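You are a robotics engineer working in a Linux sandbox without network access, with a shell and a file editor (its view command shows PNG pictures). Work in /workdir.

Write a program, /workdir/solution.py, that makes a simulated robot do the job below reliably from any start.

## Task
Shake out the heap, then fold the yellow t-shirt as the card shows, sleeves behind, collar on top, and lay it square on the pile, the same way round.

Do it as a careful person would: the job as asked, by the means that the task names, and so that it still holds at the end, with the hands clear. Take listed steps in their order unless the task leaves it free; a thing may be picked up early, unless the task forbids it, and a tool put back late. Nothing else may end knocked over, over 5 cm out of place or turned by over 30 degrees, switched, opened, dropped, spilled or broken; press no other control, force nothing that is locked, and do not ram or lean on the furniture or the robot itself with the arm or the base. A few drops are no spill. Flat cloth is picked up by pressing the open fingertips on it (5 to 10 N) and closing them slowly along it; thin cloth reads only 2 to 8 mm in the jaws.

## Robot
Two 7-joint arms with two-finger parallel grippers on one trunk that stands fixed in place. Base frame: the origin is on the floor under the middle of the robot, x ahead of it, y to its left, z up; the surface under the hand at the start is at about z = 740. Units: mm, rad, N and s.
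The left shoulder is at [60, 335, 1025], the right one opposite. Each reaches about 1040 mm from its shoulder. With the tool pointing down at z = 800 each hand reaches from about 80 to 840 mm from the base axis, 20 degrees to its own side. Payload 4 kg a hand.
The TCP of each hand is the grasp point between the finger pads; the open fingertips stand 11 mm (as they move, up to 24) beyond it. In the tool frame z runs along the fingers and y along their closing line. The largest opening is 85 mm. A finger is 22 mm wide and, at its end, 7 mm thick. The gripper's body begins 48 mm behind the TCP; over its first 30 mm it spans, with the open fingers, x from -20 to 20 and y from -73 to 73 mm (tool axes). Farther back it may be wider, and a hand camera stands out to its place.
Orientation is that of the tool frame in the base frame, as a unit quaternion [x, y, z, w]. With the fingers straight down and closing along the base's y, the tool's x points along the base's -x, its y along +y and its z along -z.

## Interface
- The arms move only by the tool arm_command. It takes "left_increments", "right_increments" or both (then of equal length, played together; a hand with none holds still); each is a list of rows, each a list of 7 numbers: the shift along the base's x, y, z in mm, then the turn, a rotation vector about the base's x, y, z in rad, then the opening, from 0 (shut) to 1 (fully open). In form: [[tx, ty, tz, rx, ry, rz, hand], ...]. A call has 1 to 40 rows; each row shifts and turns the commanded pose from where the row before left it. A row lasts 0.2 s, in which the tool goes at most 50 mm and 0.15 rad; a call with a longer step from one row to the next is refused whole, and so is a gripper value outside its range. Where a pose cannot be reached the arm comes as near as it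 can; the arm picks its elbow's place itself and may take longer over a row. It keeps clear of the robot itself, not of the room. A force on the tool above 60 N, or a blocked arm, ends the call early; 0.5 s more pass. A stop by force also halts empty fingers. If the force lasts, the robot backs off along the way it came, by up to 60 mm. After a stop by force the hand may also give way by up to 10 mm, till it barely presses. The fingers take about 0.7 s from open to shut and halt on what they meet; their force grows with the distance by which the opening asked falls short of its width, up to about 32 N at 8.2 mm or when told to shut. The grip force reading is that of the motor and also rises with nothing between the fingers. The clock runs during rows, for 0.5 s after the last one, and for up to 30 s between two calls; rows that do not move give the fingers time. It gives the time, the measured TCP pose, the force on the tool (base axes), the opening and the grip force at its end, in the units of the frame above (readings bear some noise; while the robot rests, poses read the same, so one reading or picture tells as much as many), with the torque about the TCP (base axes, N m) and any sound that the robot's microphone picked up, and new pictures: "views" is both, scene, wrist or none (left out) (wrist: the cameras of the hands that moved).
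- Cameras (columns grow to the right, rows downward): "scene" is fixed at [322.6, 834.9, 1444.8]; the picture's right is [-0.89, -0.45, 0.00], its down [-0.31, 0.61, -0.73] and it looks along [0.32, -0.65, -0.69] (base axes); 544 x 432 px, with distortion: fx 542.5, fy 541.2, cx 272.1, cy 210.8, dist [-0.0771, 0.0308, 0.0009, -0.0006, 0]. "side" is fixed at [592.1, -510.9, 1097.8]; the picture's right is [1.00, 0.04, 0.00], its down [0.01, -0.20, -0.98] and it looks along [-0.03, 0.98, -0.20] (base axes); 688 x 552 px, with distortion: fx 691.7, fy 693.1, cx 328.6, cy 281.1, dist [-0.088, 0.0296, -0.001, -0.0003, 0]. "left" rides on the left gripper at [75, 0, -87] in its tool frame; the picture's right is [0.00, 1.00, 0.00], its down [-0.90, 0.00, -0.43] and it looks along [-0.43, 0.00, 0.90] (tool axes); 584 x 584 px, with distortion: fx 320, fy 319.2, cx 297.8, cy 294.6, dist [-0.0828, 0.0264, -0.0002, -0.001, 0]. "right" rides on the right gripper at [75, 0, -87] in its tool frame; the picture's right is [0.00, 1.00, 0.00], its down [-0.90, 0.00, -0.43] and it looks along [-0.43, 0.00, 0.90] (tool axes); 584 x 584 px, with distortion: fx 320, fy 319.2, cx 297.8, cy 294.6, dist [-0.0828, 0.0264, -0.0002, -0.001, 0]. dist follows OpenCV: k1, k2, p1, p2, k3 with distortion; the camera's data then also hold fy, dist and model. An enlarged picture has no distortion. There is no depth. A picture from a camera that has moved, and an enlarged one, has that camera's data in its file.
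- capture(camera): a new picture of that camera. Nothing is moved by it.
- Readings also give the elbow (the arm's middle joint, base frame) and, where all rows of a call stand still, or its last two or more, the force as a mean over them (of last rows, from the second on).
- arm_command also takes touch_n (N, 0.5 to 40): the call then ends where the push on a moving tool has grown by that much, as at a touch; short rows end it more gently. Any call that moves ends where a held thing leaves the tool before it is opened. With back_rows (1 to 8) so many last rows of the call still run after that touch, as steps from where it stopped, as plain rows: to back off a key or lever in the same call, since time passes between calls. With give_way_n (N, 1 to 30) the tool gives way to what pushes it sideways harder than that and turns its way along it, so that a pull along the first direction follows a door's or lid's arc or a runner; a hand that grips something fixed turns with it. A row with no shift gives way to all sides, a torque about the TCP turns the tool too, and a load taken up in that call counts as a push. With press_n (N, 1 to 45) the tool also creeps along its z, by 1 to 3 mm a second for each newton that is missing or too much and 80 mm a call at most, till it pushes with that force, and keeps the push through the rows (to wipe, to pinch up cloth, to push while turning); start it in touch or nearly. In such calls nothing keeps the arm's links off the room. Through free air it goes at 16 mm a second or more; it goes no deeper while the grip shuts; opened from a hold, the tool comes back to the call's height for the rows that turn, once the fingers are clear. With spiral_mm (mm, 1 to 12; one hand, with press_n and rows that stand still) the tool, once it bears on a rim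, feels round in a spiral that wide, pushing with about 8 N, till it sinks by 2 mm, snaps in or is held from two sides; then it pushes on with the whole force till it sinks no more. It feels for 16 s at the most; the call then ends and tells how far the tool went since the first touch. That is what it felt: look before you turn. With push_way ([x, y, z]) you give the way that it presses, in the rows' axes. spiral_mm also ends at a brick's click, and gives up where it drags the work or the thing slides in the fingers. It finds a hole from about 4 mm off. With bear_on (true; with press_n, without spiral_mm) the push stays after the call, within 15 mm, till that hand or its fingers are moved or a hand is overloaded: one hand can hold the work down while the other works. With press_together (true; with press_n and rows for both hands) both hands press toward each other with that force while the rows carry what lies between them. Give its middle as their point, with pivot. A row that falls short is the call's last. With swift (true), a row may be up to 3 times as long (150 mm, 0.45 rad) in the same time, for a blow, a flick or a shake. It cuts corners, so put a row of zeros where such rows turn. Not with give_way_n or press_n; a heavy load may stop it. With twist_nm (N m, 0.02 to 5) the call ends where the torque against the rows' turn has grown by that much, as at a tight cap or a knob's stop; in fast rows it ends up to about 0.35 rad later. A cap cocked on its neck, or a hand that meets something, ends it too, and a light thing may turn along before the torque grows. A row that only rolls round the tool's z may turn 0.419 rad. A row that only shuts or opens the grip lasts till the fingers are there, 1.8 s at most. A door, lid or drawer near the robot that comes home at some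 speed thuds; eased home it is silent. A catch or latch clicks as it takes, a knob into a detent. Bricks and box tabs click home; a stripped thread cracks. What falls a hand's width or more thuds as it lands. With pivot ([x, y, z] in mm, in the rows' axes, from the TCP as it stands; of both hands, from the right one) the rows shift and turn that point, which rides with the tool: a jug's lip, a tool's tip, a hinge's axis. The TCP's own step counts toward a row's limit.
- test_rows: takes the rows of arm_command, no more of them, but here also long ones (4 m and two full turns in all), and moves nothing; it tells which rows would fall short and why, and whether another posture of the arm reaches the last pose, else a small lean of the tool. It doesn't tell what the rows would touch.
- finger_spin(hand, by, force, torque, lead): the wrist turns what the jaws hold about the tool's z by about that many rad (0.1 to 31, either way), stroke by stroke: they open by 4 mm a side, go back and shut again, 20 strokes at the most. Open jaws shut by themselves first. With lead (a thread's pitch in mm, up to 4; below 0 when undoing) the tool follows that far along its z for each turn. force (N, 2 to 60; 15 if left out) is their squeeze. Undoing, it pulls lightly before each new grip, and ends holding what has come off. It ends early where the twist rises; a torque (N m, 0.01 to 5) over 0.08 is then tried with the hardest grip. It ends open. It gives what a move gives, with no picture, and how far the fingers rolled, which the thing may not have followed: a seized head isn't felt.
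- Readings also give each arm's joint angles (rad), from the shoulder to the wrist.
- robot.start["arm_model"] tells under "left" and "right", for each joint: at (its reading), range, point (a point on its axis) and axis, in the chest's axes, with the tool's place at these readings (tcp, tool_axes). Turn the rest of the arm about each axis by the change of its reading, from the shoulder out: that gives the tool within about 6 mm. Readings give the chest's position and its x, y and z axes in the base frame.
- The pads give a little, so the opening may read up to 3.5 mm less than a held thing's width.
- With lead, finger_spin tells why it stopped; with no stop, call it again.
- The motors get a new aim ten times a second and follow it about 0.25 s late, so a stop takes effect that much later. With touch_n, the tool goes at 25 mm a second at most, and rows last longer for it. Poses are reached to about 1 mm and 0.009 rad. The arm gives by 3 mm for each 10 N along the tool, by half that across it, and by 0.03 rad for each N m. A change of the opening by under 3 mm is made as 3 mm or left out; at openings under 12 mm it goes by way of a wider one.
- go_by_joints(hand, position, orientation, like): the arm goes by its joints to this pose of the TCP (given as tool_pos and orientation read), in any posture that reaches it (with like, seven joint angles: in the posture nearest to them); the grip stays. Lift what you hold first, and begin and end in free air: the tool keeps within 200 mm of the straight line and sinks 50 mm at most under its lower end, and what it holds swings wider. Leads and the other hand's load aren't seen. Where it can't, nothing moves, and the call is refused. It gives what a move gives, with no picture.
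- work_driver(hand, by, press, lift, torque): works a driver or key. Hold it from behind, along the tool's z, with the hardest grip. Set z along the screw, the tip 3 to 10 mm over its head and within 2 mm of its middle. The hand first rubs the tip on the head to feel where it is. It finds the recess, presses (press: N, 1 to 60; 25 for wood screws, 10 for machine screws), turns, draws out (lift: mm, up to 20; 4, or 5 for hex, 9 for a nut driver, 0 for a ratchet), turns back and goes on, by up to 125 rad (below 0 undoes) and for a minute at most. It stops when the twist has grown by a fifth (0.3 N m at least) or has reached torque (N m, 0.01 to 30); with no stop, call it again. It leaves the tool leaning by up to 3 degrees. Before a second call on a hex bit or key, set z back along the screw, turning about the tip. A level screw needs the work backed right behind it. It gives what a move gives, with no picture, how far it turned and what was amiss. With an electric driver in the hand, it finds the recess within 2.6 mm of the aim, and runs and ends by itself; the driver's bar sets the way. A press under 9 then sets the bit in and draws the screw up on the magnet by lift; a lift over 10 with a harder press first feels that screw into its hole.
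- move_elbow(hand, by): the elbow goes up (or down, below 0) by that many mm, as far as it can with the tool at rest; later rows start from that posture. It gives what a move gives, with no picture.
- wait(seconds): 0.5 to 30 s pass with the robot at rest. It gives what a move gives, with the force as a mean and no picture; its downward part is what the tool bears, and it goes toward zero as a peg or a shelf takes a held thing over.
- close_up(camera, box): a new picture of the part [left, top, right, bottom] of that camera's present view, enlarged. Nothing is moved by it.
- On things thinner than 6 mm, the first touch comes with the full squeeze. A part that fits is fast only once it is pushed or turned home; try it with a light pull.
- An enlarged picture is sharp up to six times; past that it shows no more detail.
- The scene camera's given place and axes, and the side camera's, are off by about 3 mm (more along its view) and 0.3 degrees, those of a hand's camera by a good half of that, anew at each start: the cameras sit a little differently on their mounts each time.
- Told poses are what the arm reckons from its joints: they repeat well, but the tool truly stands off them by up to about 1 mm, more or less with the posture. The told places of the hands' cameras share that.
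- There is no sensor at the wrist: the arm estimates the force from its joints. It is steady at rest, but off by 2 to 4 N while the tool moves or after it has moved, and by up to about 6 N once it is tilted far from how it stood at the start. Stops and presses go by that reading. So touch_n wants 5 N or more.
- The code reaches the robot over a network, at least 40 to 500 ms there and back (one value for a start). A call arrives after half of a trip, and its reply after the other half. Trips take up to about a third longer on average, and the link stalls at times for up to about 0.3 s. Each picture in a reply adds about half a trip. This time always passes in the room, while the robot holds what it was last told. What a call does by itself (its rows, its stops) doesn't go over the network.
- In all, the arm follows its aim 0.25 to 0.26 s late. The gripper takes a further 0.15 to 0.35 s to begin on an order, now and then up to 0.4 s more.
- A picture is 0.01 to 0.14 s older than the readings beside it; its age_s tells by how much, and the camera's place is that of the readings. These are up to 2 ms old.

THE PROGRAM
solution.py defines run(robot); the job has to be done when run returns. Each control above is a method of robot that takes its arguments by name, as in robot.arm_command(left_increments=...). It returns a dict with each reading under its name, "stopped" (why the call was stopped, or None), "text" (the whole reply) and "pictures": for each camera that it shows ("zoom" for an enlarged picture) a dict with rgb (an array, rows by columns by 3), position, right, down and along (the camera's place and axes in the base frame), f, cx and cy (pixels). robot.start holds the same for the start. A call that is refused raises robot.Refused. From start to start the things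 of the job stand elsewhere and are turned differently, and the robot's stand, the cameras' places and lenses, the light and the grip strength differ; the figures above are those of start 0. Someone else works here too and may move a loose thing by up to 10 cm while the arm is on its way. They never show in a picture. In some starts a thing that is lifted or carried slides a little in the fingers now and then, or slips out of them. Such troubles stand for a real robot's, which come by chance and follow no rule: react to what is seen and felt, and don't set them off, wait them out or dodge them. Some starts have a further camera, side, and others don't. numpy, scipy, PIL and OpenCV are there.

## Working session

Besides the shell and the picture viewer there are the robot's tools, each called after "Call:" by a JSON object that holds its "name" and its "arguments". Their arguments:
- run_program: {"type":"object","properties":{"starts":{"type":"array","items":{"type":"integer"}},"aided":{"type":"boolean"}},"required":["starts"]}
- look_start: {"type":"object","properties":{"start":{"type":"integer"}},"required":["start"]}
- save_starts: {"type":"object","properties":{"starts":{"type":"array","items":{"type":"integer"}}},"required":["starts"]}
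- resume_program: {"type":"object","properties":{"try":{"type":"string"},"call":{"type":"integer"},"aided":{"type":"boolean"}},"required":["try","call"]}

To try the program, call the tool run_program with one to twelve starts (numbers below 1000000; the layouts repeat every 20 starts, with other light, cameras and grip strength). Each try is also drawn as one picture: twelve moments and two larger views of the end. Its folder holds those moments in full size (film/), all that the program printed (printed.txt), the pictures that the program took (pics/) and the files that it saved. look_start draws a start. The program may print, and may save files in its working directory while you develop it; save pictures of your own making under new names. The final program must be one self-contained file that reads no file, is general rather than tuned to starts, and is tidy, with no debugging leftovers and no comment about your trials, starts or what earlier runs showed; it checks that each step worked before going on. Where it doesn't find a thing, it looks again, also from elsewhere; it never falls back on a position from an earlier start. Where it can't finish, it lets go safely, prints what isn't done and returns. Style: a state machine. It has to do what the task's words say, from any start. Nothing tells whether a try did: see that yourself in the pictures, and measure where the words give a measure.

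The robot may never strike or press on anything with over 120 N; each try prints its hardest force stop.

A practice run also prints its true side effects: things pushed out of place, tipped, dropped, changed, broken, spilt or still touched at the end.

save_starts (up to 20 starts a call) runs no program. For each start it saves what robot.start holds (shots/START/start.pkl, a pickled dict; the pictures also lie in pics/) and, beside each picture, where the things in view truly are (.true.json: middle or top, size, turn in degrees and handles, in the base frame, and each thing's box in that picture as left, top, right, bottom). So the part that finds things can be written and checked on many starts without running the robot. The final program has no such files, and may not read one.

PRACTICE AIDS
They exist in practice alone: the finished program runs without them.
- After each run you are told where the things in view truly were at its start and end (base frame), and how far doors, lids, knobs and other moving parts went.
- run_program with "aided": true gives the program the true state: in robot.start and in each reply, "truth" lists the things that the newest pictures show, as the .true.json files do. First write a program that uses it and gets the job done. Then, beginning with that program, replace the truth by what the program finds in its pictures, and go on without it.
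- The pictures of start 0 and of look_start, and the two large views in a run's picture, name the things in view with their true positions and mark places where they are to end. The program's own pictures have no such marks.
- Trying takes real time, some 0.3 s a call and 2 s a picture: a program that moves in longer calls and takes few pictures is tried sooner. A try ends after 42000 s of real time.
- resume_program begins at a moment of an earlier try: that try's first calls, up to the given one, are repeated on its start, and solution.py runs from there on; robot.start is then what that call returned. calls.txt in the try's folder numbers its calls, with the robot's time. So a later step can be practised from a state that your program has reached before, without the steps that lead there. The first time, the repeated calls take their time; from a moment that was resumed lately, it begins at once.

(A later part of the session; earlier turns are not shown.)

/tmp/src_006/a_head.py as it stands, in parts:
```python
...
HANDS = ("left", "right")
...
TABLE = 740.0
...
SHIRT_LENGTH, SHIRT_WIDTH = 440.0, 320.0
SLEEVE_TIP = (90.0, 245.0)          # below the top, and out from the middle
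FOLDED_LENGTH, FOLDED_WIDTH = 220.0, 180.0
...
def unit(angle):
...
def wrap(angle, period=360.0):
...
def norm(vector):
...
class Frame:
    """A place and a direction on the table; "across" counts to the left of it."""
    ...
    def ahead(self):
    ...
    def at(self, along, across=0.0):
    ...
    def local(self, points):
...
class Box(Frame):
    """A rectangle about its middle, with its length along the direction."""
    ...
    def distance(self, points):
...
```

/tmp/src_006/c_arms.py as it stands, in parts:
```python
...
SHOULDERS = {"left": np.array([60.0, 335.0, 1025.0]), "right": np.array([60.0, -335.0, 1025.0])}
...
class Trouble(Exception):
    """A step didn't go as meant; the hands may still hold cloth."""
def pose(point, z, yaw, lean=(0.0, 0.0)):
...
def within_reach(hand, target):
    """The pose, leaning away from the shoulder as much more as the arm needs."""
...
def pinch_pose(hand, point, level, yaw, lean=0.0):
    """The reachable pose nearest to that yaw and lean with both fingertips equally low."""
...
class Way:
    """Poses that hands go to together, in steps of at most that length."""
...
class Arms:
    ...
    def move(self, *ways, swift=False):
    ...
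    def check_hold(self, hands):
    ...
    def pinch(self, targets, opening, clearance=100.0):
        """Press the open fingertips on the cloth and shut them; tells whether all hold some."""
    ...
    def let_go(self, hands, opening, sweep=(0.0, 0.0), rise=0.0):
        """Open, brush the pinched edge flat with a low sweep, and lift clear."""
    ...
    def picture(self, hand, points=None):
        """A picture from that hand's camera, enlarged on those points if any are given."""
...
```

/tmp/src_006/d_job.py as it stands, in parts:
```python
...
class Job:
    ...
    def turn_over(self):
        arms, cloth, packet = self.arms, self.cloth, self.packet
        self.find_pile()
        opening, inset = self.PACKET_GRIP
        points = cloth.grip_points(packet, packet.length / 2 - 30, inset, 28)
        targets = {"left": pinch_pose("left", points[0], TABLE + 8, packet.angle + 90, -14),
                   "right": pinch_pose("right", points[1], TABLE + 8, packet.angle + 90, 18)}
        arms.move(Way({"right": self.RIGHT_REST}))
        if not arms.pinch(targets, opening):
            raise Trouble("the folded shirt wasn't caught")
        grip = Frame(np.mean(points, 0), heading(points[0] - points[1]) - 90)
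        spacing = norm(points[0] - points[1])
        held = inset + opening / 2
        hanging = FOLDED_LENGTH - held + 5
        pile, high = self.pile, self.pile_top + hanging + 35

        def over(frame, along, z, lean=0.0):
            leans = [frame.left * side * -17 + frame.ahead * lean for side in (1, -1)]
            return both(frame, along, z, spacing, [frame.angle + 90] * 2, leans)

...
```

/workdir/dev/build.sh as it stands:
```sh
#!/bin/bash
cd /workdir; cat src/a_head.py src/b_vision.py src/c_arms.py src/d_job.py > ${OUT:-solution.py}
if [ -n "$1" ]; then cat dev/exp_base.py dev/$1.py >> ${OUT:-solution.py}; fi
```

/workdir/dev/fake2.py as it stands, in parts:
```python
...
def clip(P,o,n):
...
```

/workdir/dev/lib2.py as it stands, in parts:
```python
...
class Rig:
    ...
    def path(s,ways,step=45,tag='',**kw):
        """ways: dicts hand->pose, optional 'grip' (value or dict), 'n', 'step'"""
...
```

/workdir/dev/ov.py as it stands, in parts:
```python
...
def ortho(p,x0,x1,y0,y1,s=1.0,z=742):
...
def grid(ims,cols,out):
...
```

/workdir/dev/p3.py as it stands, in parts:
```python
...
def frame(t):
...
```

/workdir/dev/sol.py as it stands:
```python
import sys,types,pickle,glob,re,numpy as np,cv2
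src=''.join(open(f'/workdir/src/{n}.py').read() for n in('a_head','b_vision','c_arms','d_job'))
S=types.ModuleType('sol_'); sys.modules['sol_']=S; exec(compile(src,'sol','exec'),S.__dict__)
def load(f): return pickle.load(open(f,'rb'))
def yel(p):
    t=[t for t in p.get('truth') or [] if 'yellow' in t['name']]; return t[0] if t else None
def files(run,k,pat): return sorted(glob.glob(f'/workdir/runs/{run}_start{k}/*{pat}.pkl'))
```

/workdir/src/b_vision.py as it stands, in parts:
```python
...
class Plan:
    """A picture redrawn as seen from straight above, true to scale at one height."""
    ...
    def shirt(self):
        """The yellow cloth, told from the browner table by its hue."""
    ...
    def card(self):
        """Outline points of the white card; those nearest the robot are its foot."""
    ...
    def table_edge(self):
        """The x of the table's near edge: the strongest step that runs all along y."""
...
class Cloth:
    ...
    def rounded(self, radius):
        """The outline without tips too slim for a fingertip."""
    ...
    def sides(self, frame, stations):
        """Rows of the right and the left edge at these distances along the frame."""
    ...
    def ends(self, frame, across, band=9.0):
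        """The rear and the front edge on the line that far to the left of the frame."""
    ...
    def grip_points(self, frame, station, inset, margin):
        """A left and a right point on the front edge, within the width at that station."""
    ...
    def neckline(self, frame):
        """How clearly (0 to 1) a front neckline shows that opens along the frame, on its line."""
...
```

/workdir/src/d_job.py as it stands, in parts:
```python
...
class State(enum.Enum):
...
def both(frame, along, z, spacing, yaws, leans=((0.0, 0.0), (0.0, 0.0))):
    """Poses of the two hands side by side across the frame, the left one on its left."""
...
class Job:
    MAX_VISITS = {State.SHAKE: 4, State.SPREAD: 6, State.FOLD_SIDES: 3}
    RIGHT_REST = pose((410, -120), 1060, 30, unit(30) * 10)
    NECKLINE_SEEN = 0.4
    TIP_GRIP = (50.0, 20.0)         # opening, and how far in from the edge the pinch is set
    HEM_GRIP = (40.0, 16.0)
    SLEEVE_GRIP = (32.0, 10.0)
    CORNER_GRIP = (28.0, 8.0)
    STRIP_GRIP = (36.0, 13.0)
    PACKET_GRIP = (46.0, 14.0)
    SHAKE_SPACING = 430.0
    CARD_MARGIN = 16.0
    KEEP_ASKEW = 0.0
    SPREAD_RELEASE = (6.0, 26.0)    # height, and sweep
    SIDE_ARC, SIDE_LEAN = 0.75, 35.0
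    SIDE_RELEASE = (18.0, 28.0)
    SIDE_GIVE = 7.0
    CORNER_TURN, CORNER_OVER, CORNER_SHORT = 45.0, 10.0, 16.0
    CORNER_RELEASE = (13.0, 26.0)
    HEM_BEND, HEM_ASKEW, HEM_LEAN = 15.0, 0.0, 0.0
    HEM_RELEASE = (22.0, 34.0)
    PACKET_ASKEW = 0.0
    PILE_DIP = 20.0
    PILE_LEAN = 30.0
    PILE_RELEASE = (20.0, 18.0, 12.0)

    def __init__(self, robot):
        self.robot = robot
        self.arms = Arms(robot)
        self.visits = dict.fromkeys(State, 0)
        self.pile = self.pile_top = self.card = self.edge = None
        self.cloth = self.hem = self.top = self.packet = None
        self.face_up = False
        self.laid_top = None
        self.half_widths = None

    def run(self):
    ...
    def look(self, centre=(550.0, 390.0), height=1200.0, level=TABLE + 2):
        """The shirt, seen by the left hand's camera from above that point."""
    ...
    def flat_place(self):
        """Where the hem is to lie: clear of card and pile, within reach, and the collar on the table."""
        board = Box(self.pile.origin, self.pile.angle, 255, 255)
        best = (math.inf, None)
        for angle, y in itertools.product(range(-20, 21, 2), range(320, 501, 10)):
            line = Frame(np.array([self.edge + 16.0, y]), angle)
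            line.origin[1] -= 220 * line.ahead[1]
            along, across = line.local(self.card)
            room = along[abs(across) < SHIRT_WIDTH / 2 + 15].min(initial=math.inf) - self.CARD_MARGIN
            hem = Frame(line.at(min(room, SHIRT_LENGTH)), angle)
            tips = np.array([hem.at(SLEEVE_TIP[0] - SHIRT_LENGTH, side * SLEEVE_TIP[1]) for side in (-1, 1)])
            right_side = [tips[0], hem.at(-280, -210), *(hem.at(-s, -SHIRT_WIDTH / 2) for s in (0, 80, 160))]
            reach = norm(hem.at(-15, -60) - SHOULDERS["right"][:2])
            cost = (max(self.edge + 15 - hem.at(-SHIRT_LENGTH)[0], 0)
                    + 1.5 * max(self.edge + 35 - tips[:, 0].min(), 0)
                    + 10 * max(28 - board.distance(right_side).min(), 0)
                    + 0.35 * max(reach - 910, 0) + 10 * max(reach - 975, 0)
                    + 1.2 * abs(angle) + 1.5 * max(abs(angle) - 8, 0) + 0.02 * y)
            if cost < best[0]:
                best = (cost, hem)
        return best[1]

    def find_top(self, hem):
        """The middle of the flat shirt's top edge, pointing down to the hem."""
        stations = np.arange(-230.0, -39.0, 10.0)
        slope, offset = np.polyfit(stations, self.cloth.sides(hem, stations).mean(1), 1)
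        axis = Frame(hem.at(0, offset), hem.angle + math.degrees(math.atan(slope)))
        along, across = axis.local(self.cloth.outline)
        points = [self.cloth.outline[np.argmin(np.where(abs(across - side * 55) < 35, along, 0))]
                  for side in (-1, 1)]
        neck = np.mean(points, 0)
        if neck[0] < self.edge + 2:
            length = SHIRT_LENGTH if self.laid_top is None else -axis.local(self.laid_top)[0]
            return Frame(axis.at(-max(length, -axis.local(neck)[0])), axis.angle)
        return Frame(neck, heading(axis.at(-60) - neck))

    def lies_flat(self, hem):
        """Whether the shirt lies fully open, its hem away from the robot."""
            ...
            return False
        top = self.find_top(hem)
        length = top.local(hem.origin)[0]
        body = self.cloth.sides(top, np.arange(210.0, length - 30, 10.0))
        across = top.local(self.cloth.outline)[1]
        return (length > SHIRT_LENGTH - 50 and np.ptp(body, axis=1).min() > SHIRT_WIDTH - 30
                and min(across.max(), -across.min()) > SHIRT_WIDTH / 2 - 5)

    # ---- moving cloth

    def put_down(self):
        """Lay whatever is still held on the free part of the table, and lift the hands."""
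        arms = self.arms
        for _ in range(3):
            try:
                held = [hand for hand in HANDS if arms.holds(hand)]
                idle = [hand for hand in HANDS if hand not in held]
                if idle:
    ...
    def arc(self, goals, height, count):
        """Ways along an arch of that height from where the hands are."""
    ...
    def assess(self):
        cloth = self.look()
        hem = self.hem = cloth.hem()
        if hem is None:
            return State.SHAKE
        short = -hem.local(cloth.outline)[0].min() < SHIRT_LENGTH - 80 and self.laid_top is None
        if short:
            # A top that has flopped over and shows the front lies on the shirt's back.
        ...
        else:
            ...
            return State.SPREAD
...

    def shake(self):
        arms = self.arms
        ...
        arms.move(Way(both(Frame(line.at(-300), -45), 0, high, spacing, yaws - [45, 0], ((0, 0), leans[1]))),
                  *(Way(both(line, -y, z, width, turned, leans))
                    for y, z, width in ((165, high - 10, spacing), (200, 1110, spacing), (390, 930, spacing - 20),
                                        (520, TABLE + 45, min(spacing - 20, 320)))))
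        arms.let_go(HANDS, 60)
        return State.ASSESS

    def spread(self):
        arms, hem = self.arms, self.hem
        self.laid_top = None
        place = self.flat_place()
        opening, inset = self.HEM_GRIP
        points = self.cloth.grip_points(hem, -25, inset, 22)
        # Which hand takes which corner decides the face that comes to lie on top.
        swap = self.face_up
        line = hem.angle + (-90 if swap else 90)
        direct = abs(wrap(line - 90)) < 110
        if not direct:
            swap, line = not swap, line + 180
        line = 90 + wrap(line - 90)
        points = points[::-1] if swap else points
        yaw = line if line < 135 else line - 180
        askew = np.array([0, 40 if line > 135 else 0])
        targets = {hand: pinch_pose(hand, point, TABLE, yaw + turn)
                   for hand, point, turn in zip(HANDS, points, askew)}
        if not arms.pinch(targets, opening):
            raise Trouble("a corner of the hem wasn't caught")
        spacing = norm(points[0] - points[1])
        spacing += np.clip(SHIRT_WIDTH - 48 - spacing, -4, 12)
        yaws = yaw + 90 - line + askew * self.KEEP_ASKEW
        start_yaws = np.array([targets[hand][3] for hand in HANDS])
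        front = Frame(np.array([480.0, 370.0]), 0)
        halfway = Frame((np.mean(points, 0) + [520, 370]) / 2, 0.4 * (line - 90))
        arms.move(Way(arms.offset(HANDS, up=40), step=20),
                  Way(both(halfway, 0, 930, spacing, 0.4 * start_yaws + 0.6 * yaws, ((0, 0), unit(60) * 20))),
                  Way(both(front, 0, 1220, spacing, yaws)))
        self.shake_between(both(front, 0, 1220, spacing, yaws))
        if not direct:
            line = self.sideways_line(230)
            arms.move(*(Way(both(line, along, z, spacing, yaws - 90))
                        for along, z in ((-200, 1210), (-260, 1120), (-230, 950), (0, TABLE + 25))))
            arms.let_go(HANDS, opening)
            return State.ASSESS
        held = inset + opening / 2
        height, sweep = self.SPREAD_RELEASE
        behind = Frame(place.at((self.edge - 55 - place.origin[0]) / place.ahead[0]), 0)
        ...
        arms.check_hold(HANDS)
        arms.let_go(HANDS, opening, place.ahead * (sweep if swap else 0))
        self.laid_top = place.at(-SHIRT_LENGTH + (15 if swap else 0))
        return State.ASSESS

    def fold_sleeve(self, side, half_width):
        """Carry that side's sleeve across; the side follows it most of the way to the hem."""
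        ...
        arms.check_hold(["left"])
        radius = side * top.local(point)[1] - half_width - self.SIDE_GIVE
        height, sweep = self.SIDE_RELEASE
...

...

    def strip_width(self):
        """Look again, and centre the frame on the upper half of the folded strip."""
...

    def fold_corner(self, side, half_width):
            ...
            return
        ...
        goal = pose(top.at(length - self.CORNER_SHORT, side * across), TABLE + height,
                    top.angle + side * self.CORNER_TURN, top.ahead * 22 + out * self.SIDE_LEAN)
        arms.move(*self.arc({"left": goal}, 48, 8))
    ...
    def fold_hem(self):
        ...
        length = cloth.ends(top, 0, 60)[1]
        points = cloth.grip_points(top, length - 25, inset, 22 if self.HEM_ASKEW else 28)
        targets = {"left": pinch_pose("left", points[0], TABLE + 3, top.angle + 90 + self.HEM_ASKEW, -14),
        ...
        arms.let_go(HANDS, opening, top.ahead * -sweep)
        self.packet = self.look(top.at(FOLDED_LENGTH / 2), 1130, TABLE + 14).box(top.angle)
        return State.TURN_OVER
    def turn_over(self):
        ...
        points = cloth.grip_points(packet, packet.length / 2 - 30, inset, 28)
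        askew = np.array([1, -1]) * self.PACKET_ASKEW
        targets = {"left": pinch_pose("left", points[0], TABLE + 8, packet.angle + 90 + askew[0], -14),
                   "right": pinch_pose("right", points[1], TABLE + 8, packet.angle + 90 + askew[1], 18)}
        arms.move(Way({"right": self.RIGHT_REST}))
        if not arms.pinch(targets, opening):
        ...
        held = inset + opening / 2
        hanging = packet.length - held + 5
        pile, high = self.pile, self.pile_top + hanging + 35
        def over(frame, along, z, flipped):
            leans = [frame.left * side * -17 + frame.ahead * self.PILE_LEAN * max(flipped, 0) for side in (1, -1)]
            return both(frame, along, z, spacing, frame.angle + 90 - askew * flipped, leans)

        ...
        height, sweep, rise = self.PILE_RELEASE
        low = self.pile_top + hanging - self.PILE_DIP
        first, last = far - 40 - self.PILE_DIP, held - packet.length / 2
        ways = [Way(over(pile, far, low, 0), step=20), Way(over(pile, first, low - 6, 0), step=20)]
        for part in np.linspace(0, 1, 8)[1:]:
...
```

View /workdir/out/a.png

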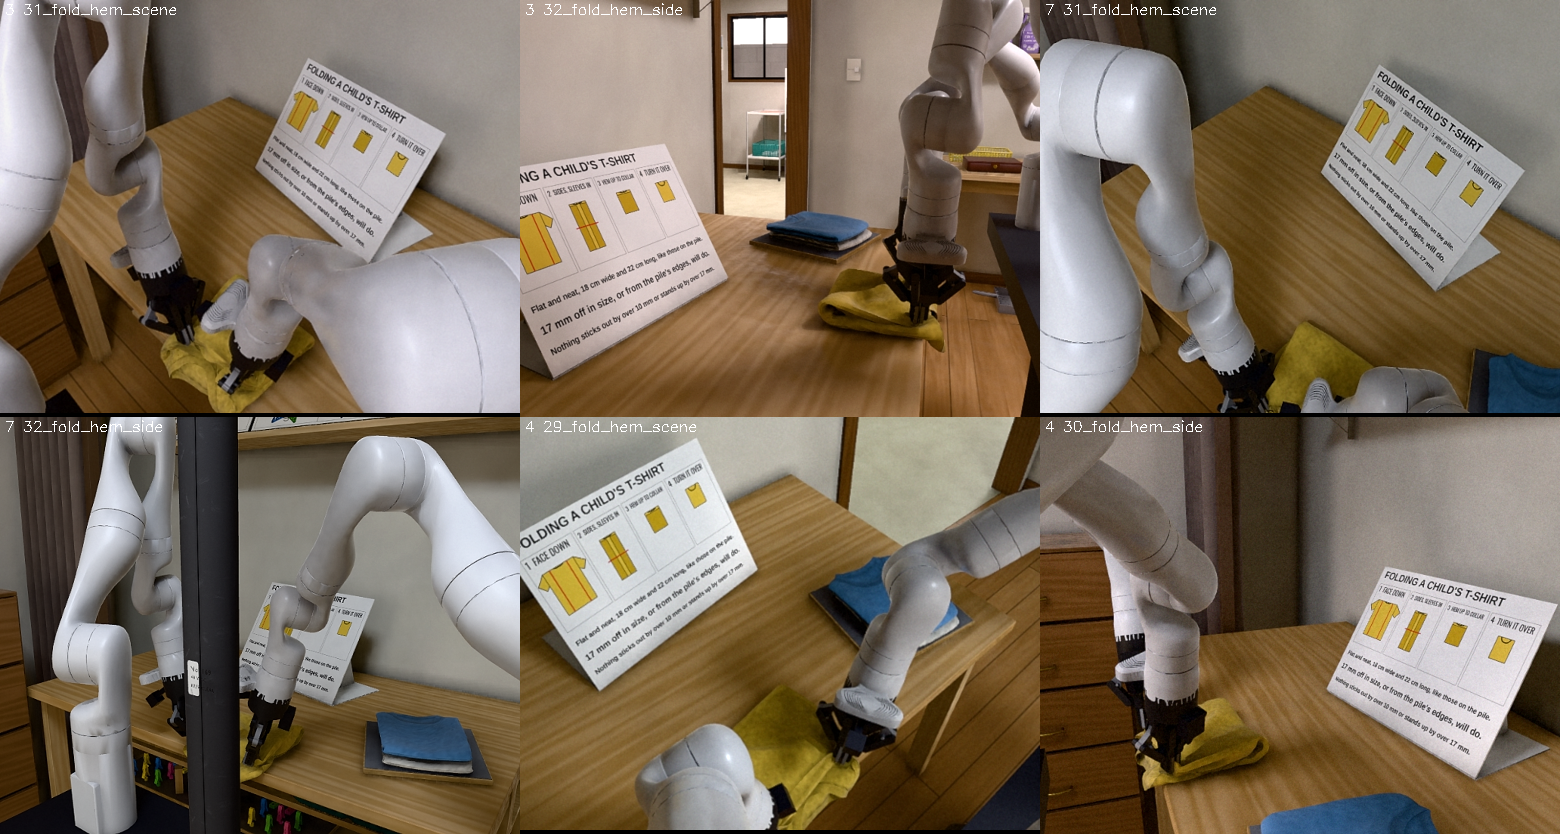

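```bash
cd /workdir/dev && cat > t_place.py <<'E'
from sol import *
import json,itertools,math,os
from fake2 import CARD
CARD=dict(CARD)
def setup(k):
    j=S.Job.__new__(S.Job)
    fs=sum([files(r,k,'01_survey_left') for r in('009','006','010','011','012')],[])
    if fs:
        pl=S.Plan(load(fs[0]),740); j.card=pl.card(); j.edge=pl.table_edge()
        if j.card is None: j.card=np.empty((0,2))
    else:
        a,b=np.array(CARD[k],float); j.card=np.linspace(a,b,100); j.edge=347.
    T=sum([json.load(open(f))['things'] for f in glob.glob(f'/workdir/shots/{k}/pics/*.true.json')],[])
    b=[t for t in T if 'blue' in t['name']][0]; j.pile=S.Box(np.array(b['centre'][:2]),b['yaw']+90,220,184)
    return j,bool(fs)
if __name__=='__main__':
  for k in range(20):
    j,real=setup(k); board=S.Box(j.pile.origin,j.pile.angle,255,255); out=[]
    for angle in (-24,-18,-12,-6,0,6,12,18):
        best=None
        for y in range(280,621,10):
            line=S.Frame(np.array([j.edge+16.,y]),angle); line.origin[1]-=220*line.ahead[1]
            along,across=line.local(j.card); room=along[abs(across)<170].min(initial=1e9)-8
            hem=S.Frame(line.at(min(room,440)),angle)
            tips=np.array([hem.at(-350,s*245) for s in(-1,1)])
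            rs=[tips[0],hem.at(-280,-210),*(hem.at(-s,-160) for s in(0,80,160))]
            reach=S.norm(hem.at(-15,-60)-S.SHOULDERS['right'][:2]); over=j.edge-hem.at(-440)[0]
            if board.distance(rs).min()<22 or reach>985: continue
            c=(round(over),round(tips[:,0].min()-j.edge),round(reach),y)
            if best is None or c[0]<best[0]-3: best=c
        out.append('%3d %3d %3d %3d'%best if best else ' '*15)
    print(f'{k:2d}{"*" if real else " "}',' | '.join(out))
E
python3 t_place.py
```

```text
 0*  30 -48 829 330 |  30 -20 834 300 |  31   6 863 310 |  33  31 907 350 |  26  64 943 370 |  12  52 983 390 |                 |                
 1*   7 -25 973 520 |   6   4 985 500 |  35   2 971 470 |  58   6 970 460 |  77  13 966 450 |  84 -20 980 460 |  88 -51 985 460 |  92 -82 978 450
 2* -16  -1 896 400 | -16  26 911 380 | -16  53 918 350 | -16  80 934 340 | -16 106 974 370 |                 |                 |                
 3*  26 -44 971 530 |  28 -19 971 500 |  26  12 972 470 |  47  17 958 440 |  63  27 885 330 |  66  -2 895 330 |  67 -30 903 330 |  73 -63 917 350
 4*  48 -66 974 540 |  58 -48 976 520 |  65 -28 969 490 |  65  -1 972 470 |  58  32 919 370 |  46  17 983 430 |                 |                
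 5* -14  -4 906 420 | -14  24 921 400 | -14  51 907 340 | -13  77 949 370 |   1  89 972 390 |                 |                 |                
 6*   7 -25 978 530 |  15  -5 970 490 |  12  25 981 470 |   6  58 985 440 |   4  86 944 350 |  18  46 962 370 |  27  10 981 390 |                
 7*  -3 -15 980 530 |  -1  11 984 500 |  25  12 981 480 |  50  13 964 450 |  65  25 978 460 |  74 -11 896 340 |  78 -41 901 340 |  83 -73 983 450
 8* -15  -3 935 460 | -14  24 941 430 | -16  53 941 390 | -11  75 968 400 |   8  82 961 380 |  16  48 984 400 |                 |                
 9*   9 -26 977 530 |  19 -10 969 490 |  20  17 873 320 |  10  54 888 300 |  -2  92 929 320 |  -4  67 953 330 |                 |                
10   15 -33 976 530 |  20 -11 969 490 |  15  22 980 470 |  15  48 979 440 |  37  53 962 410 |  47  17 983 430 |  55 -18 979 420 |  61 -51 966 400
11   51 -69 839 360 |  54 -44 860 360 |  51 -14 882 360 |  40  24 888 330 |  26  64 914 330 |  13  51 960 360 |  27  10 974 380 |                
12*  -5 -13 982 530 |   1   9 984 500 |   3  34 904 350 |  -5  69 944 370 |                 |                 |                 |                
13   -8  -9 969 510 |  -7  17 974 480 |  18  19 971 460 |  40  24 971 450 |  55  35 978 450 |  65  -1 984 450 |  76 -39 970 430 |  76 -66 976 430
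14*  34 -52 832 340 |  34 -25 850 330 |  29   8 869 320 |  19  45 902 330 |   5  85 971 390 |  19  45 983 400 |                 |                
15*  42 -59 929 480 |  42 -32 937 460 |  38  -1 924 410 |  27  37 957 420 |  26  64 907 320 |  35  29 941 360 |  47 -10 956 380 |  55 -45 971 400
16* -13  -4 965 500 |  -7  17 968 470 |  -5  42 971 440 |  -9  73 976 410 | -16 106 974 370 |                 |                 |                
17   36 -54 978 540 |  43 -33 982 520 |  45  -8 865 330 |  37  27 883 320 |  29  61 926 350 |  12  52 954 350 |                 |                
18   37 -55 985 550 |  53 -44 970 510 |  58 -21 864 340 |  50  13 881 330 |  39  51 905 330 |  29  35 940 350 |                 |                
19*  77 -95 815 340 |  80 -70 827 330 |  76 -39 840 320 |  69  -5 855 310 |  76  14 906 370 |  64   0 934 380 |                 |                
```

```bash
cd /workdir/dev && cat > st.py <<'E'
# python3 dev/st.py RUN ks pattern z0 z1 out : plane-sweep height maps from the last two pictures of that pattern
import sys; sys.path.insert(0,'/workdir/dev')
from sol import *
import ov
from scipy import ndimage as ni
def height(a,b,z0,z1,half=150):
    zm=(z0+z1)/2; c=S.Plan(a,zm).shirt(); cx,cy=c.middle.round().astype(int); box=(cx-half,cx+half,cy-half,cy+half)
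    zs=np.arange(z0,z1,2.); sc=[]; ims=[]
    for z in zs:
        A,B=(ov.ortho(p,*box,1.0,z).astype(np.float32) for p in(a,b)); ims.append(A)
        A,B=(np.log(I[...,:2].sum(-1)+8) for I in(A,B)); A,B=(ni.gaussian_filter(I,.8)-ni.gaussian_filter(I,4) for I in(A,B))
        g=lambda I:ni.gaussian_filter(I,5)
        sc.append(g(A*B)/np.sqrt(g(A*A)*g(B*B)+1e-12))
    sc=np.array(sc); i=sc.argmax(0); H=ni.median_filter(zs[i],9); im=np.take_along_axis(np.array(ims),((H-z0)/2).astype(int)[None,...,None],0)[0]
    r,g,b=np.moveaxis(cv2.GaussianBlur(ims[len(zs)//2],(0,0),1.3),-1,0)
    m=c.mask[cx+half-150:cx-half-150:-1,cy+half+350:cy-half+350:-1]>0
    return H,m,ims[len(zs)//2]
if __name__=='__main__':
    run,ks,pat,z0,z1,out=sys.argv[1:7]; z0,z1=float(z0),float(z1); T=[];Bm=[]
    for k in ks.split(','):
        fs=files(run,k,pat)
        if len(fs)<2: continue
        H,m,im=height(load(fs[-2]),load(fs[-1]),z0,z1); mi=ni.binary_erosion(m,iterations=14)
        p=np.percentile(H[mi],[3,25,50,75,99]); print(k,p)
        C=cv2.applyColorMap(((H-z0)/(z1-z0)*255).astype(np.uint8),cv2.COLORMAP_TURBO); C[~m]=0; cv2.putText(C,k,(4,16),0,.6,(255,255,255),1)
        T.append(np.clip(im[...,::-1]*215/np.percentile(im,98),0,255).astype(np.uint8)); Bm.append(C)
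    n=min(len(T),6); rows=[]
    for i in range(0,len(T),n): pad=[T[0]*0]*(n-len(T[i:i+n])); rows+=T[i:i+n]+pad+Bm[i:i+n]+pad
    ov.grid([cv2.resize(r,None,fx=.85,fy=.85) for r in rows],n,out)
E
cd .. && python3 dev/st.py 009 14,0,9,16,3,7 inspect_rightzoom 790 845 out/a.png
```

```text
14 [808. 822. 826. 830. 834.]
0 [804. 816. 822. 828. 838.]
9 [804. 814. 822. 826. 832.]
16 [804. 814. 818. 824. 828.]
3 [814. 818. 822. 826. 836.]
7 [806. 816. 820. 824. 828.]
```

View /workdir/out/a.png

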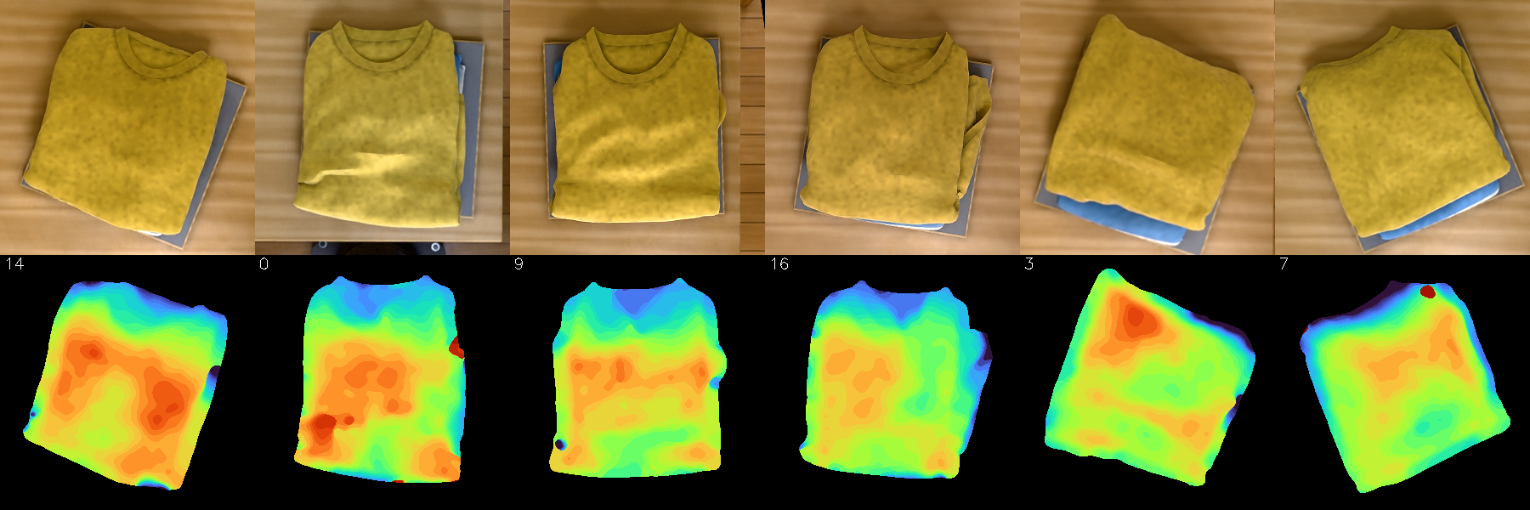

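Call:
{"name": "save_starts", "arguments": {"starts": [22,41,63]}}

```text
shots/22: start.pkl, pics/000_scene.true.json, pics/000_right.true.json, pics/000_left.true.json, pics/000_side.true.json
shots/41: start.pkl, pics/000_scene.true.json, pics/000_right.true.json, pics/000_left.true.json, pics/000_side.true.json
shots/63: start.pkl, pics/000_scene.true.json, pics/000_right.true.json, pics/000_left.true.json, pics/000_side.true.json
```

```bash
cd /workdir && python3 - <<'E'
import pickle,json,glob
for k in (2,22,1,41,3,63):
    s=pickle.load(open(f'shots/{k}/start.pkl','rb')); T=sum([json.load(open(f))['things'] for f in glob.glob(f'shots/{k}/pics/*.true.json')],[])
    b=[t for t in T if 'blue' in t['name']][0]; y=[t for t in T if 'yellow' in t['name']][0]
    print(k,s['left_tool_pos'],s['right_tool_pos'],b['centre'],b['yaw'],y['centre'],y['neck'],list(s['pictures']))
E
grep -n "def shake" -A46 runs/006_start14/solution.py | grep -n "for y\|(200\|(165\|(5[0-9]0, T\|high\|along, z" | head; python3 dev/v.py 006 14,2,12,8,7,9,1,6 assess_leftzoom out/a.png 4 330,800,150,680 .72 746 1
```

```text
2 [295.1, 455.9, 1050.5] [375.1, 30.3, 1108.7] [613.0, -4.0, 785.0] -80.0 [569.0, 439.0, 772.0] [653.0, 417.0, 745.0] ['scene', 'right', 'left', 'side']
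22 [449.5, 603.5, 1079.8] [375.8, 20.3, 1037.3] [613.0, -4.0, 785.0] -80.0 [569.0, 439.0, 772.0] [653.0, 417.0, 745.0] ['scene', 'right', 'left', 'side']
1 [352.3, 458.9, 1108.3] [375.1, 30.6, 1103.1] [505.0, -7.0, 785.0] -79.0 [563.0, 421.0, 772.0] [479.0, 443.0, 745.0] ['scene', 'right', 'left', 'side']
41 [413.3, 471.8, 1094.8] [373.6, 45.8, 1095.4] [505.0, -7.0, 785.0] -79.0 [563.0, 421.0, 772.0] [479.0, 443.0, 745.0] ['scene', 'right', 'left', 'side']
3 [332.7, 485.9, 1036.8] [453.1, 75.1, 1031.5] [615.0, -6.0, 785.0] -107.0 [569.0, 439.0, 772.0] [653.0, 417.0, 745.0] ['scene', 'right', 'left', 'side']
63 [399.6, 553.6, 1096.3] [372.0, 55.5, 982.3] [615.0, -6.0, 785.0] -107.0 [569.0, 439.0, 772.0] [653.0, 417.0, 745.0] ['scene', 'right', 'left', 'side']
78:767-        arms.move(Way(both(Frame(line.at(200), -45), 0, 1110, spacing, yaws - [45, 0], ((0, 0), leans[1]))),
```

View /workdir/out/a.png

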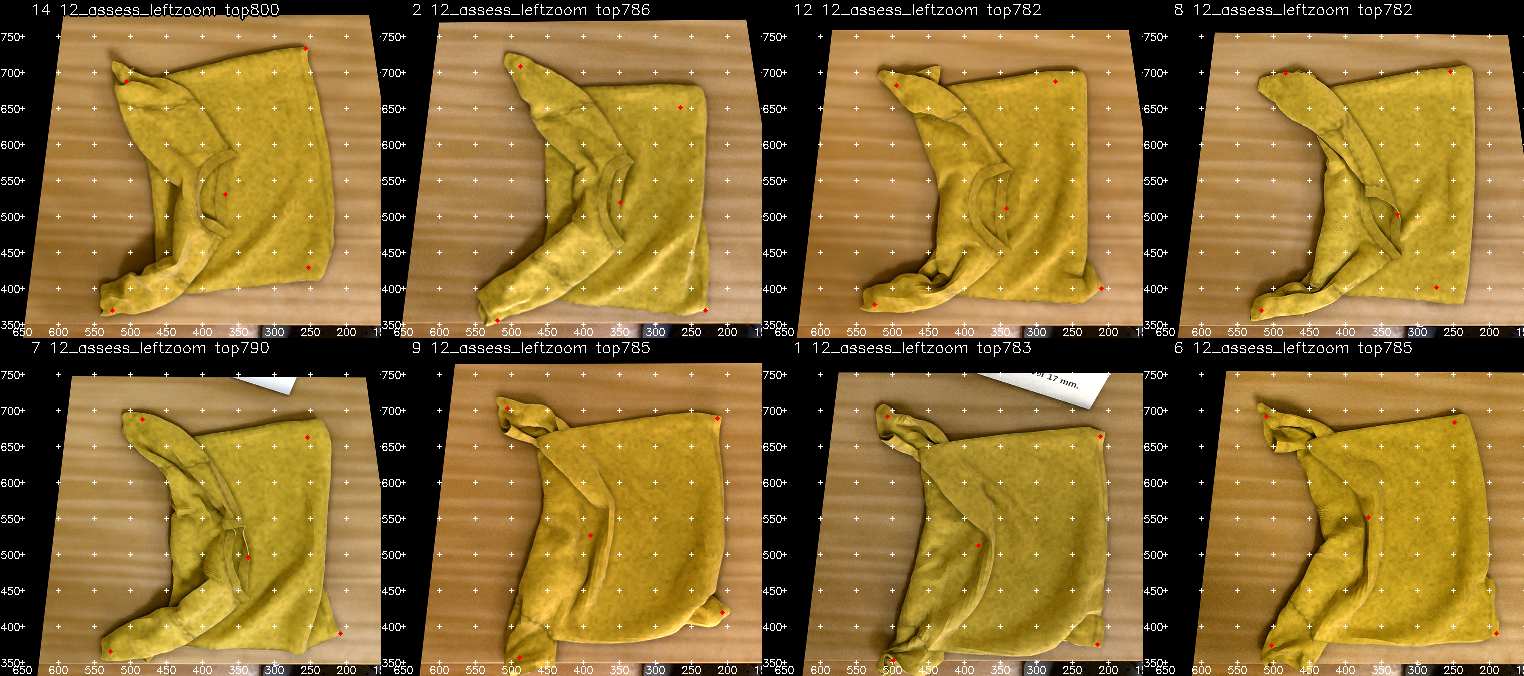

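```bash
cd /workdir && cp -r src src_009 && python3 - <<'E'
import re
p='src/d_job.py'; s=open(p).read()
def rep(a,b,n=1):
    global s
    assert s.count(a)>=1,a
    s=s.replace(a,b) if n==0 else s.replace(a,b,n)
def between(a,b,new):
    global s
    i=s.index(a); j=s.index(b,i); s=s[:i]+new+s[j:]
between("    NECKLINE_SEEN = 0.4","    def __init__(self, robot):",'''    TIP_GRIP = (50.0, 20.0)         # opening, and how far in from the edge the pinch is set
    HEM_GRIP = (40.0, 16.0)
    CROSS_GRIP, CROSS_ASKEW = (36.0, 12.0), 45.0
    SLEEVE_GRIP = (32.0, 10.0)
    CORNER_GRIP = (28.0, 8.0)
    STRIP_GRIP = (36.0, 13.0)
    PACKET_GRIP = (36.0, 8.0)
    SHAKE_SPACING = 440.0
    SHAKE_PATH = ((165, 1175), (175, 1080), (310, 910), (450, 815), (570, 790))
    CARD_MARGIN = 10.0
    SPREAD_RELEASE = (10.0, 24.0)    # height, and sweep
    HALF_WIDTH = 86.0
    SIDE_APEX, SIDE_LEAN = (0.5, 1.0), 35.0
    SIDE_RELEASE = (30.0, 0.0)
    SIDE_GIVE = 7.0
    CORNER_FIRST = False
    CORNER_TURN, CORNER_OVER, CORNER_SHORT = 45.0, 16.0, 16.0
    CORNER_RELEASE = (15.0, 26.0)
    HEM_BEND = 15.0
    HEM_HANDS = HANDS
    HEM_RELEASE = (30.0, 34.0)
    PILE_LEAN = 30.0
    PILE_RELEASE = (20.0, 18.0, 12.0)

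''')
rep('''        self.face_up = False
        self.laid_top = None
        self.half_widths = None
''','''        self.face_up = self.face_known = False
''')
between("        for angle, y in itertools.product(range(-20","    def find_top",'''        for angle, y in itertools.product(range(-20, 21, 2), range(300, 521, 10)):
            line = Frame(np.array([self.edge + 16.0, y]), angle)
            line.origin[1] -= 220 * line.ahead[1]
            along, across = line.local(self.card)
            room = along[abs(across) < SHIRT_WIDTH / 2 + 12].min(initial=math.inf) - self.CARD_MARGIN
            hem = Frame(line.at(min(room, SHIRT_LENGTH)), angle)
            tips = np.array([hem.at(SLEEVE_TIP[0] - SHIRT_LENGTH, side * SLEEVE_TIP[1]) for side in (-1, 1)])
            right_side = [tips[0], hem.at(-280, -210), *(hem.at(-s, -SHIRT_WIDTH / 2) for s in (0, 80, 160))]
            reach = norm(hem.at(-15, -60) - SHOULDERS["right"][:2])
            overhang = self.edge - hem.at(-SHIRT_LENGTH)[0]
            cost = (0.5 * max(overhang + 15, 0) + max(overhang - 25, 0)
                    + 0.8 * max(self.edge + 40 - tips[:, 0].min(), 0)
                    + 10 * max(25 - board.distance(right_side).min(), 0)
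                    + 0.3 * max(reach - 910, 0) + 10 * max(reach - 980, 0) + 0.6 * abs(angle) + 0.02 * y)
            if cost < best[0]:
                best = (cost, hem)
        return best[1]

''')
rep('''            length = SHIRT_LENGTH if self.laid_top is None else -axis.local(self.laid_top)[0]
            return Frame(axis.at(-max(length, -axis.local(neck)[0])), axis.angle)
''','''            return Frame(axis.at(-SHIRT_LENGTH + 5), axis.angle)
''')
rep('''    # ---- moving cloth
''','''    def shows_front(self, hem):
        """Whether the open shirt's deep front neckline is on top."""
        cloth, toward_top = self.cloth, Frame(hem.origin, hem.angle + 180)
        neck = hem.at(-SHIRT_LENGTH)
        if neck[0] < self.edge - 15:
            # A collar that droops over the table's edge shows only from the robot's side.
            self.arms.move(Way({"left": within_reach("left", pose((262, neck[1] + 30), 1000, 135))}))
            cloth = Plan(self.arms.picture("left"), TABLE + 2).shirt() or cloth
        return cloth.neckline(toward_top) > 0.52

    # ---- moving cloth
''')
between("        short = -hem.local","    def shake(self):",'''        extent = -hem.local(cloth.outline)[0].min()
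        short = extent < SHIRT_LENGTH - 80 and hem.at(-extent)[0] > self.edge + 10
        if not self.face_known:
            # A top that has flopped over and shows the front lies on the shirt's back.
            self.face_up = cloth.neckline(hem) < 0.4 if short else self.shows_front(hem)
        if self.face_up or short or not self.lies_flat(hem):
            return State.SPREAD
        self.top = self.find_top(hem)
        return State.FOLD_SIDES

''')
rep('''        self.laid_top = None
        pairs =''','''        self.face_known = False
        pairs =''')
between('''                  *(Way(both(line, -y, z, width, turned, leans))''','''        arms.let_go(HANDS, 60)''','''                  *(Way(both(line, -y, z, np.interp(z, (790, 910, 1080), (320, spacing - 20, spacing)), turned, leans))
                    for y, z in self.SHAKE_PATH))
''')
between("    def spread(self):","        start_yaws =",'''    def spread(self):
        arms, hem = self.arms, self.hem
        self.face_known = False
        place = self.flat_place()
        # Which hand takes which corner decides the face that comes to lie on top.
        crossed = self.face_up
        line = hem.angle + (-90 if crossed else 90)
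        direct = abs(wrap(line - 90)) < 115
        if not direct:
            crossed, line = not crossed, line + 180
        line = 90 + wrap(line - 90)
        yaw = line if line < 135 else line - 180
        yaws = np.array([yaw, yaw])
        if crossed and self.CROSS_ASKEW:
            # A pinch across the very corner turns over without leaving a band along the hem.
            opening, inset = self.CROSS_GRIP
            outline = self.cloth.rounded(4)
            outward = [unit(hem.angle + side * 45) for side in (-1, 1)]
            points = [outline[np.argmax(outline @ way)] - way * inset for way in outward]
            askew, yaws = np.array([-1, 1]) * self.CROSS_ASKEW, np.array([line, line - 180])
            held = (inset + opening / 2) * 0.7
            spacing = min(SHIRT_WIDTH - 1.41 * (inset + opening / 4), norm(points[0] - points[1]) + 10)
        else:
            opening, inset = self.CROSS_GRIP if crossed else self.HEM_GRIP
            margin = 15 if crossed else 22
            points = self.cloth.grip_points(hem, -25, inset, margin)[::-1 if crossed else 1]
            askew = np.array([0, 40 if line > 135 else 0])
            held = inset + opening / 2
            spacing = norm(points[0] - points[1])
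            spacing += np.clip(SHIRT_WIDTH - 4 - 2 * margin - spacing, -4, 12)
        targets = {hand: pinch_pose(hand, point, TABLE, yaw)
                   for hand, point, yaw in zip(HANDS, points, yaws + askew)}
        if not arms.pinch(targets, opening):
            raise Trouble("a corner of the hem wasn't caught")
        yaws = yaws + 90 - line
''')
rep('''            arms.move(*(Way(both(line, along, z, spacing, yaws - 90))
                        for along, z in ((-200, 1210), (-260, 1120), (-230, 950), (0, TABLE + 25))))
            arms.let_go(HANDS, opening)
            return State.ASSESS
        held = inset + opening / 2
''','''            arms.move(*(Way(both(line, along, z, spacing, yaws - 90))
                        for along, z in ((-200, 1210), (-260, 1120), (-230, 950), (0, TABLE + 25))))
            arms.let_go(HANDS, opening)
            self.face_up, self.face_known = self.face_up != crossed, True
            return State.ASSESS
''')
rep('''        arms.let_go(HANDS, opening, place.ahead * (sweep if swap else 0))
        self.laid_top = place.at(-SHIRT_LENGTH + (15 if swap else 0))
''','''        arms.let_go(HANDS, opening, place.ahead * (sweep if crossed else 0))
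''')
rep("def fold_sleeve(self, side, half_width):","def fold_sleeve(self, side):")
between("        radius = side * top.local(point)[1] - half_width","    def strip_width",'''        seam = side * np.median(self.cloth.sides(top, np.arange(200.0, 251.0, 10.0))[:, max(side, 0)])
        fold = np.clip(seam - SHIRT_WIDTH / 2, -25, 25) + self.HALF_WIDTH
        radius = side * top.local(point)[1] - fold - self.SIDE_GIVE
        height, sweep = self.SIDE_RELEASE
        share, rise = self.SIDE_APEX
        path = ((0.3 * share, 0.65 * rise * radius), (share, rise * radius), (1, height))
        arms.move(*(Way({"left": pose(point - out * 2 * radius * part, TABLE + z, top.angle,
                                      out * self.SIDE_LEAN * part)}, step=28) for part, z in path))
        arms.check_hold(["left"])
        arms.let_go(["left"], opening, -out * sweep)

    def fold_sides(self):
        for side in (-1, 1):
            if self.CORNER_FIRST:
                self.fold_corner(side, self.HALF_WIDTH + 4)
            self.fold_sleeve(side)
            if side < 0:
                right = -np.median(self.look().sides(self.top, np.arange(60.0, 221.0, 20.0))[:, 0])
                if abs(right - FOLDED_WIDTH / 2) > 45:
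                    raise Trouble("the right side didn't fold in")
        if abs(self.strip_width() - FOLDED_WIDTH) > 60:
            raise Trouble("the left side didn't fold in")
        return State.FOLD_CORNERS

''')
rep("top.ahead * 22 + out * self.SIDE_LEAN)","top.ahead * 22 + out * 35)")
between("        points = cloth.grip_points(top, length - 25, inset, 22 if","        self.packet = self.look",'''        hands = self.HEM_HANDS
        if len(hands) == 2:
            points, tilts = cloth.grip_points(top, length - 25, inset, 28), (-15, 16)
        else:
            middle = cloth.sides(top, [length - 25]).mean()
            points, tilts = [top.at(cloth.ends(top, middle)[1] - inset, middle)], (0,)
        targets = {hand: pinch_pose(hand, point, TABLE + 3, top.angle + 90, tilt)
                   for hand, point, tilt in zip(hands, points, tilts)}
        if not arms.pinch(targets, opening):
            raise Trouble("the hem wasn't caught")
        height, sweep = self.HEM_RELEASE
        held_at = top.local(np.mean(points, 0))[0] - opening / 2
        half = max(norm(points[0] - points[-1]) / 2 - 1, 0)
        goals = {hand: within_reach(hand, pose(top.at(2 * (FOLDED_LENGTH + 2) - held_at + self.HEM_BEND, side * half),
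                                               TABLE + height, 2 * (top.angle + 90) - targets[hand][3], top.left * tilt))
                 for hand, side, tilt in zip(hands, (1, -1), tilts)}
        arms.move(*self.arc(goals, 130, 12))
        arms.check_hold(hands)
        arms.let_go(hands, opening, top.ahead * -sweep)
''')
between("        askew = np.array([1, -1]) * self.PACKET_ASKEW","        arms.move(Way({\"right\": self.RIGHT_REST}))",'''        targets = {"left": pinch_pose("left", points[0], TABLE + 8, packet.angle + 90, -14),
                   "right": pinch_pose("right", points[1], TABLE + 8, packet.angle + 90, 18)}
''')
rep("hanging = packet.length - held + 5","hanging = FOLDED_LENGTH + 10 - held")
rep("frame.angle + 90 - askew * flipped, leans)","[frame.angle + 90] * 2, leans)")
rep('''        low = self.pile_top + hanging - self.PILE_DIP
        first, last = far - 40 - self.PILE_DIP, held - packet.length / 2
''','''        low = self.pile_top + hanging
        first, last = far - 40, held - 116
''')
open(p,'w').write(s)
E
cat > dev/mk_layouts.py <<'E'
import json,glob
L={}
for k in range(20):
    T=sum([json.load(open(f))['things'] for f in glob.glob(f'/workdir/shots/{k}/pics/*.true.json')],[])
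    b=[t for t in T if 'blue' in t['name']][0]; L[k]=(b['centre'][0],b['centre'][1],b['yaw']+90)
print('PILES=',L)
E
python3 dev/mk_layouts.py; cd dev; python3 - <<'E'
from t_place import *
for k in range(20):
    j,real=setup(k); h=j.flat_place(); tips=np.array([h.at(-350,s*245) for s in(-1,1)])
    print(k,np.round(h.origin),h.angle,'over',round(j.edge-h.at(-440)[0]),'tips',round(tips[:,0].min()-j.edge),'reach',round(S.norm(h.at(-15,-60)-S.SHOULDERS['right'][:2])))
E
```

```text
PILES= {0: (511.0, -29.0, -2.0), 1: (505.0, -7.0, 11.0), 2: (613.0, -4.0, 10.0), 3: (615.0, -6.0, -17.0), 4: (536.0, -6.0, -7.0), 5: (559.0, -3.0, 3.0), 6: (596.0, -9.0, 17.0), 7: (606.0, -1.0, 24.0), 8: (575.0, -2.0, -9.0), 9: (626.0, -36.0, 3.0), 10: (632.0, -5.0, 14.0), 11: (600.0, -15.0, 16.0), 12: (507.0, -3.0, 5.0), 13: (526.0, -3.0, 15.0), 14: (575.0, -8.0, -20.0), 15: (593.0, -19.0, 15.0), 16: (594.0, -1.0, -8.0), 17: (609.0, -15.0, 2.0), 18: (607.0, -14.0, 7.0), 19: (552.0, -5.0, -7.0)}
0 [763. 386.] 2 over 26 tips 56 reach 955
1 [758. 431.] -18 over 11 tips -1 reach 975
2 [795. 304.] -12 over -16 tips 53 reach 918
3 [749. 443.] -12 over 25 tips 12 reach 980
4 [727. 370.] 0 over 60 tips 30 reach 917
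5 [789. 305.] -12 over -13 tips 50 reach 913
6 [783. 333.] -2 over 3 tips 79 reach 932
7 [760. 428.] -18 over 4 tips 6 reach 975
8 [794. 332.] -10 over -15 tips 61 reach 936
9 [780. 313.] -2 over 6 tips 76 reach 917
10 [759. 335.] -8 over 24 tips 31 reach 912
11 [762. 346.] 2 over 24 tips 57 reach 928
12 [776. 325.] -10 over 4 tips 43 reach 917
13 [770. 416.] -18 over -5 tips 15 reach 973
14 [763. 311.] -6 over 21 tips 43 reach 901
15 [759. 324.] -2 over 26 tips 55 reach 908
16 [779. 325.] -10 over 3 tips 43 reach 920
17 [761. 356.] 2 over 26 tips 55 reach 933
18 [747. 346.] 2 over 39 tips 42 reach 916
19 [708. 370.] 0 over 79 tips 11 reach 904
```

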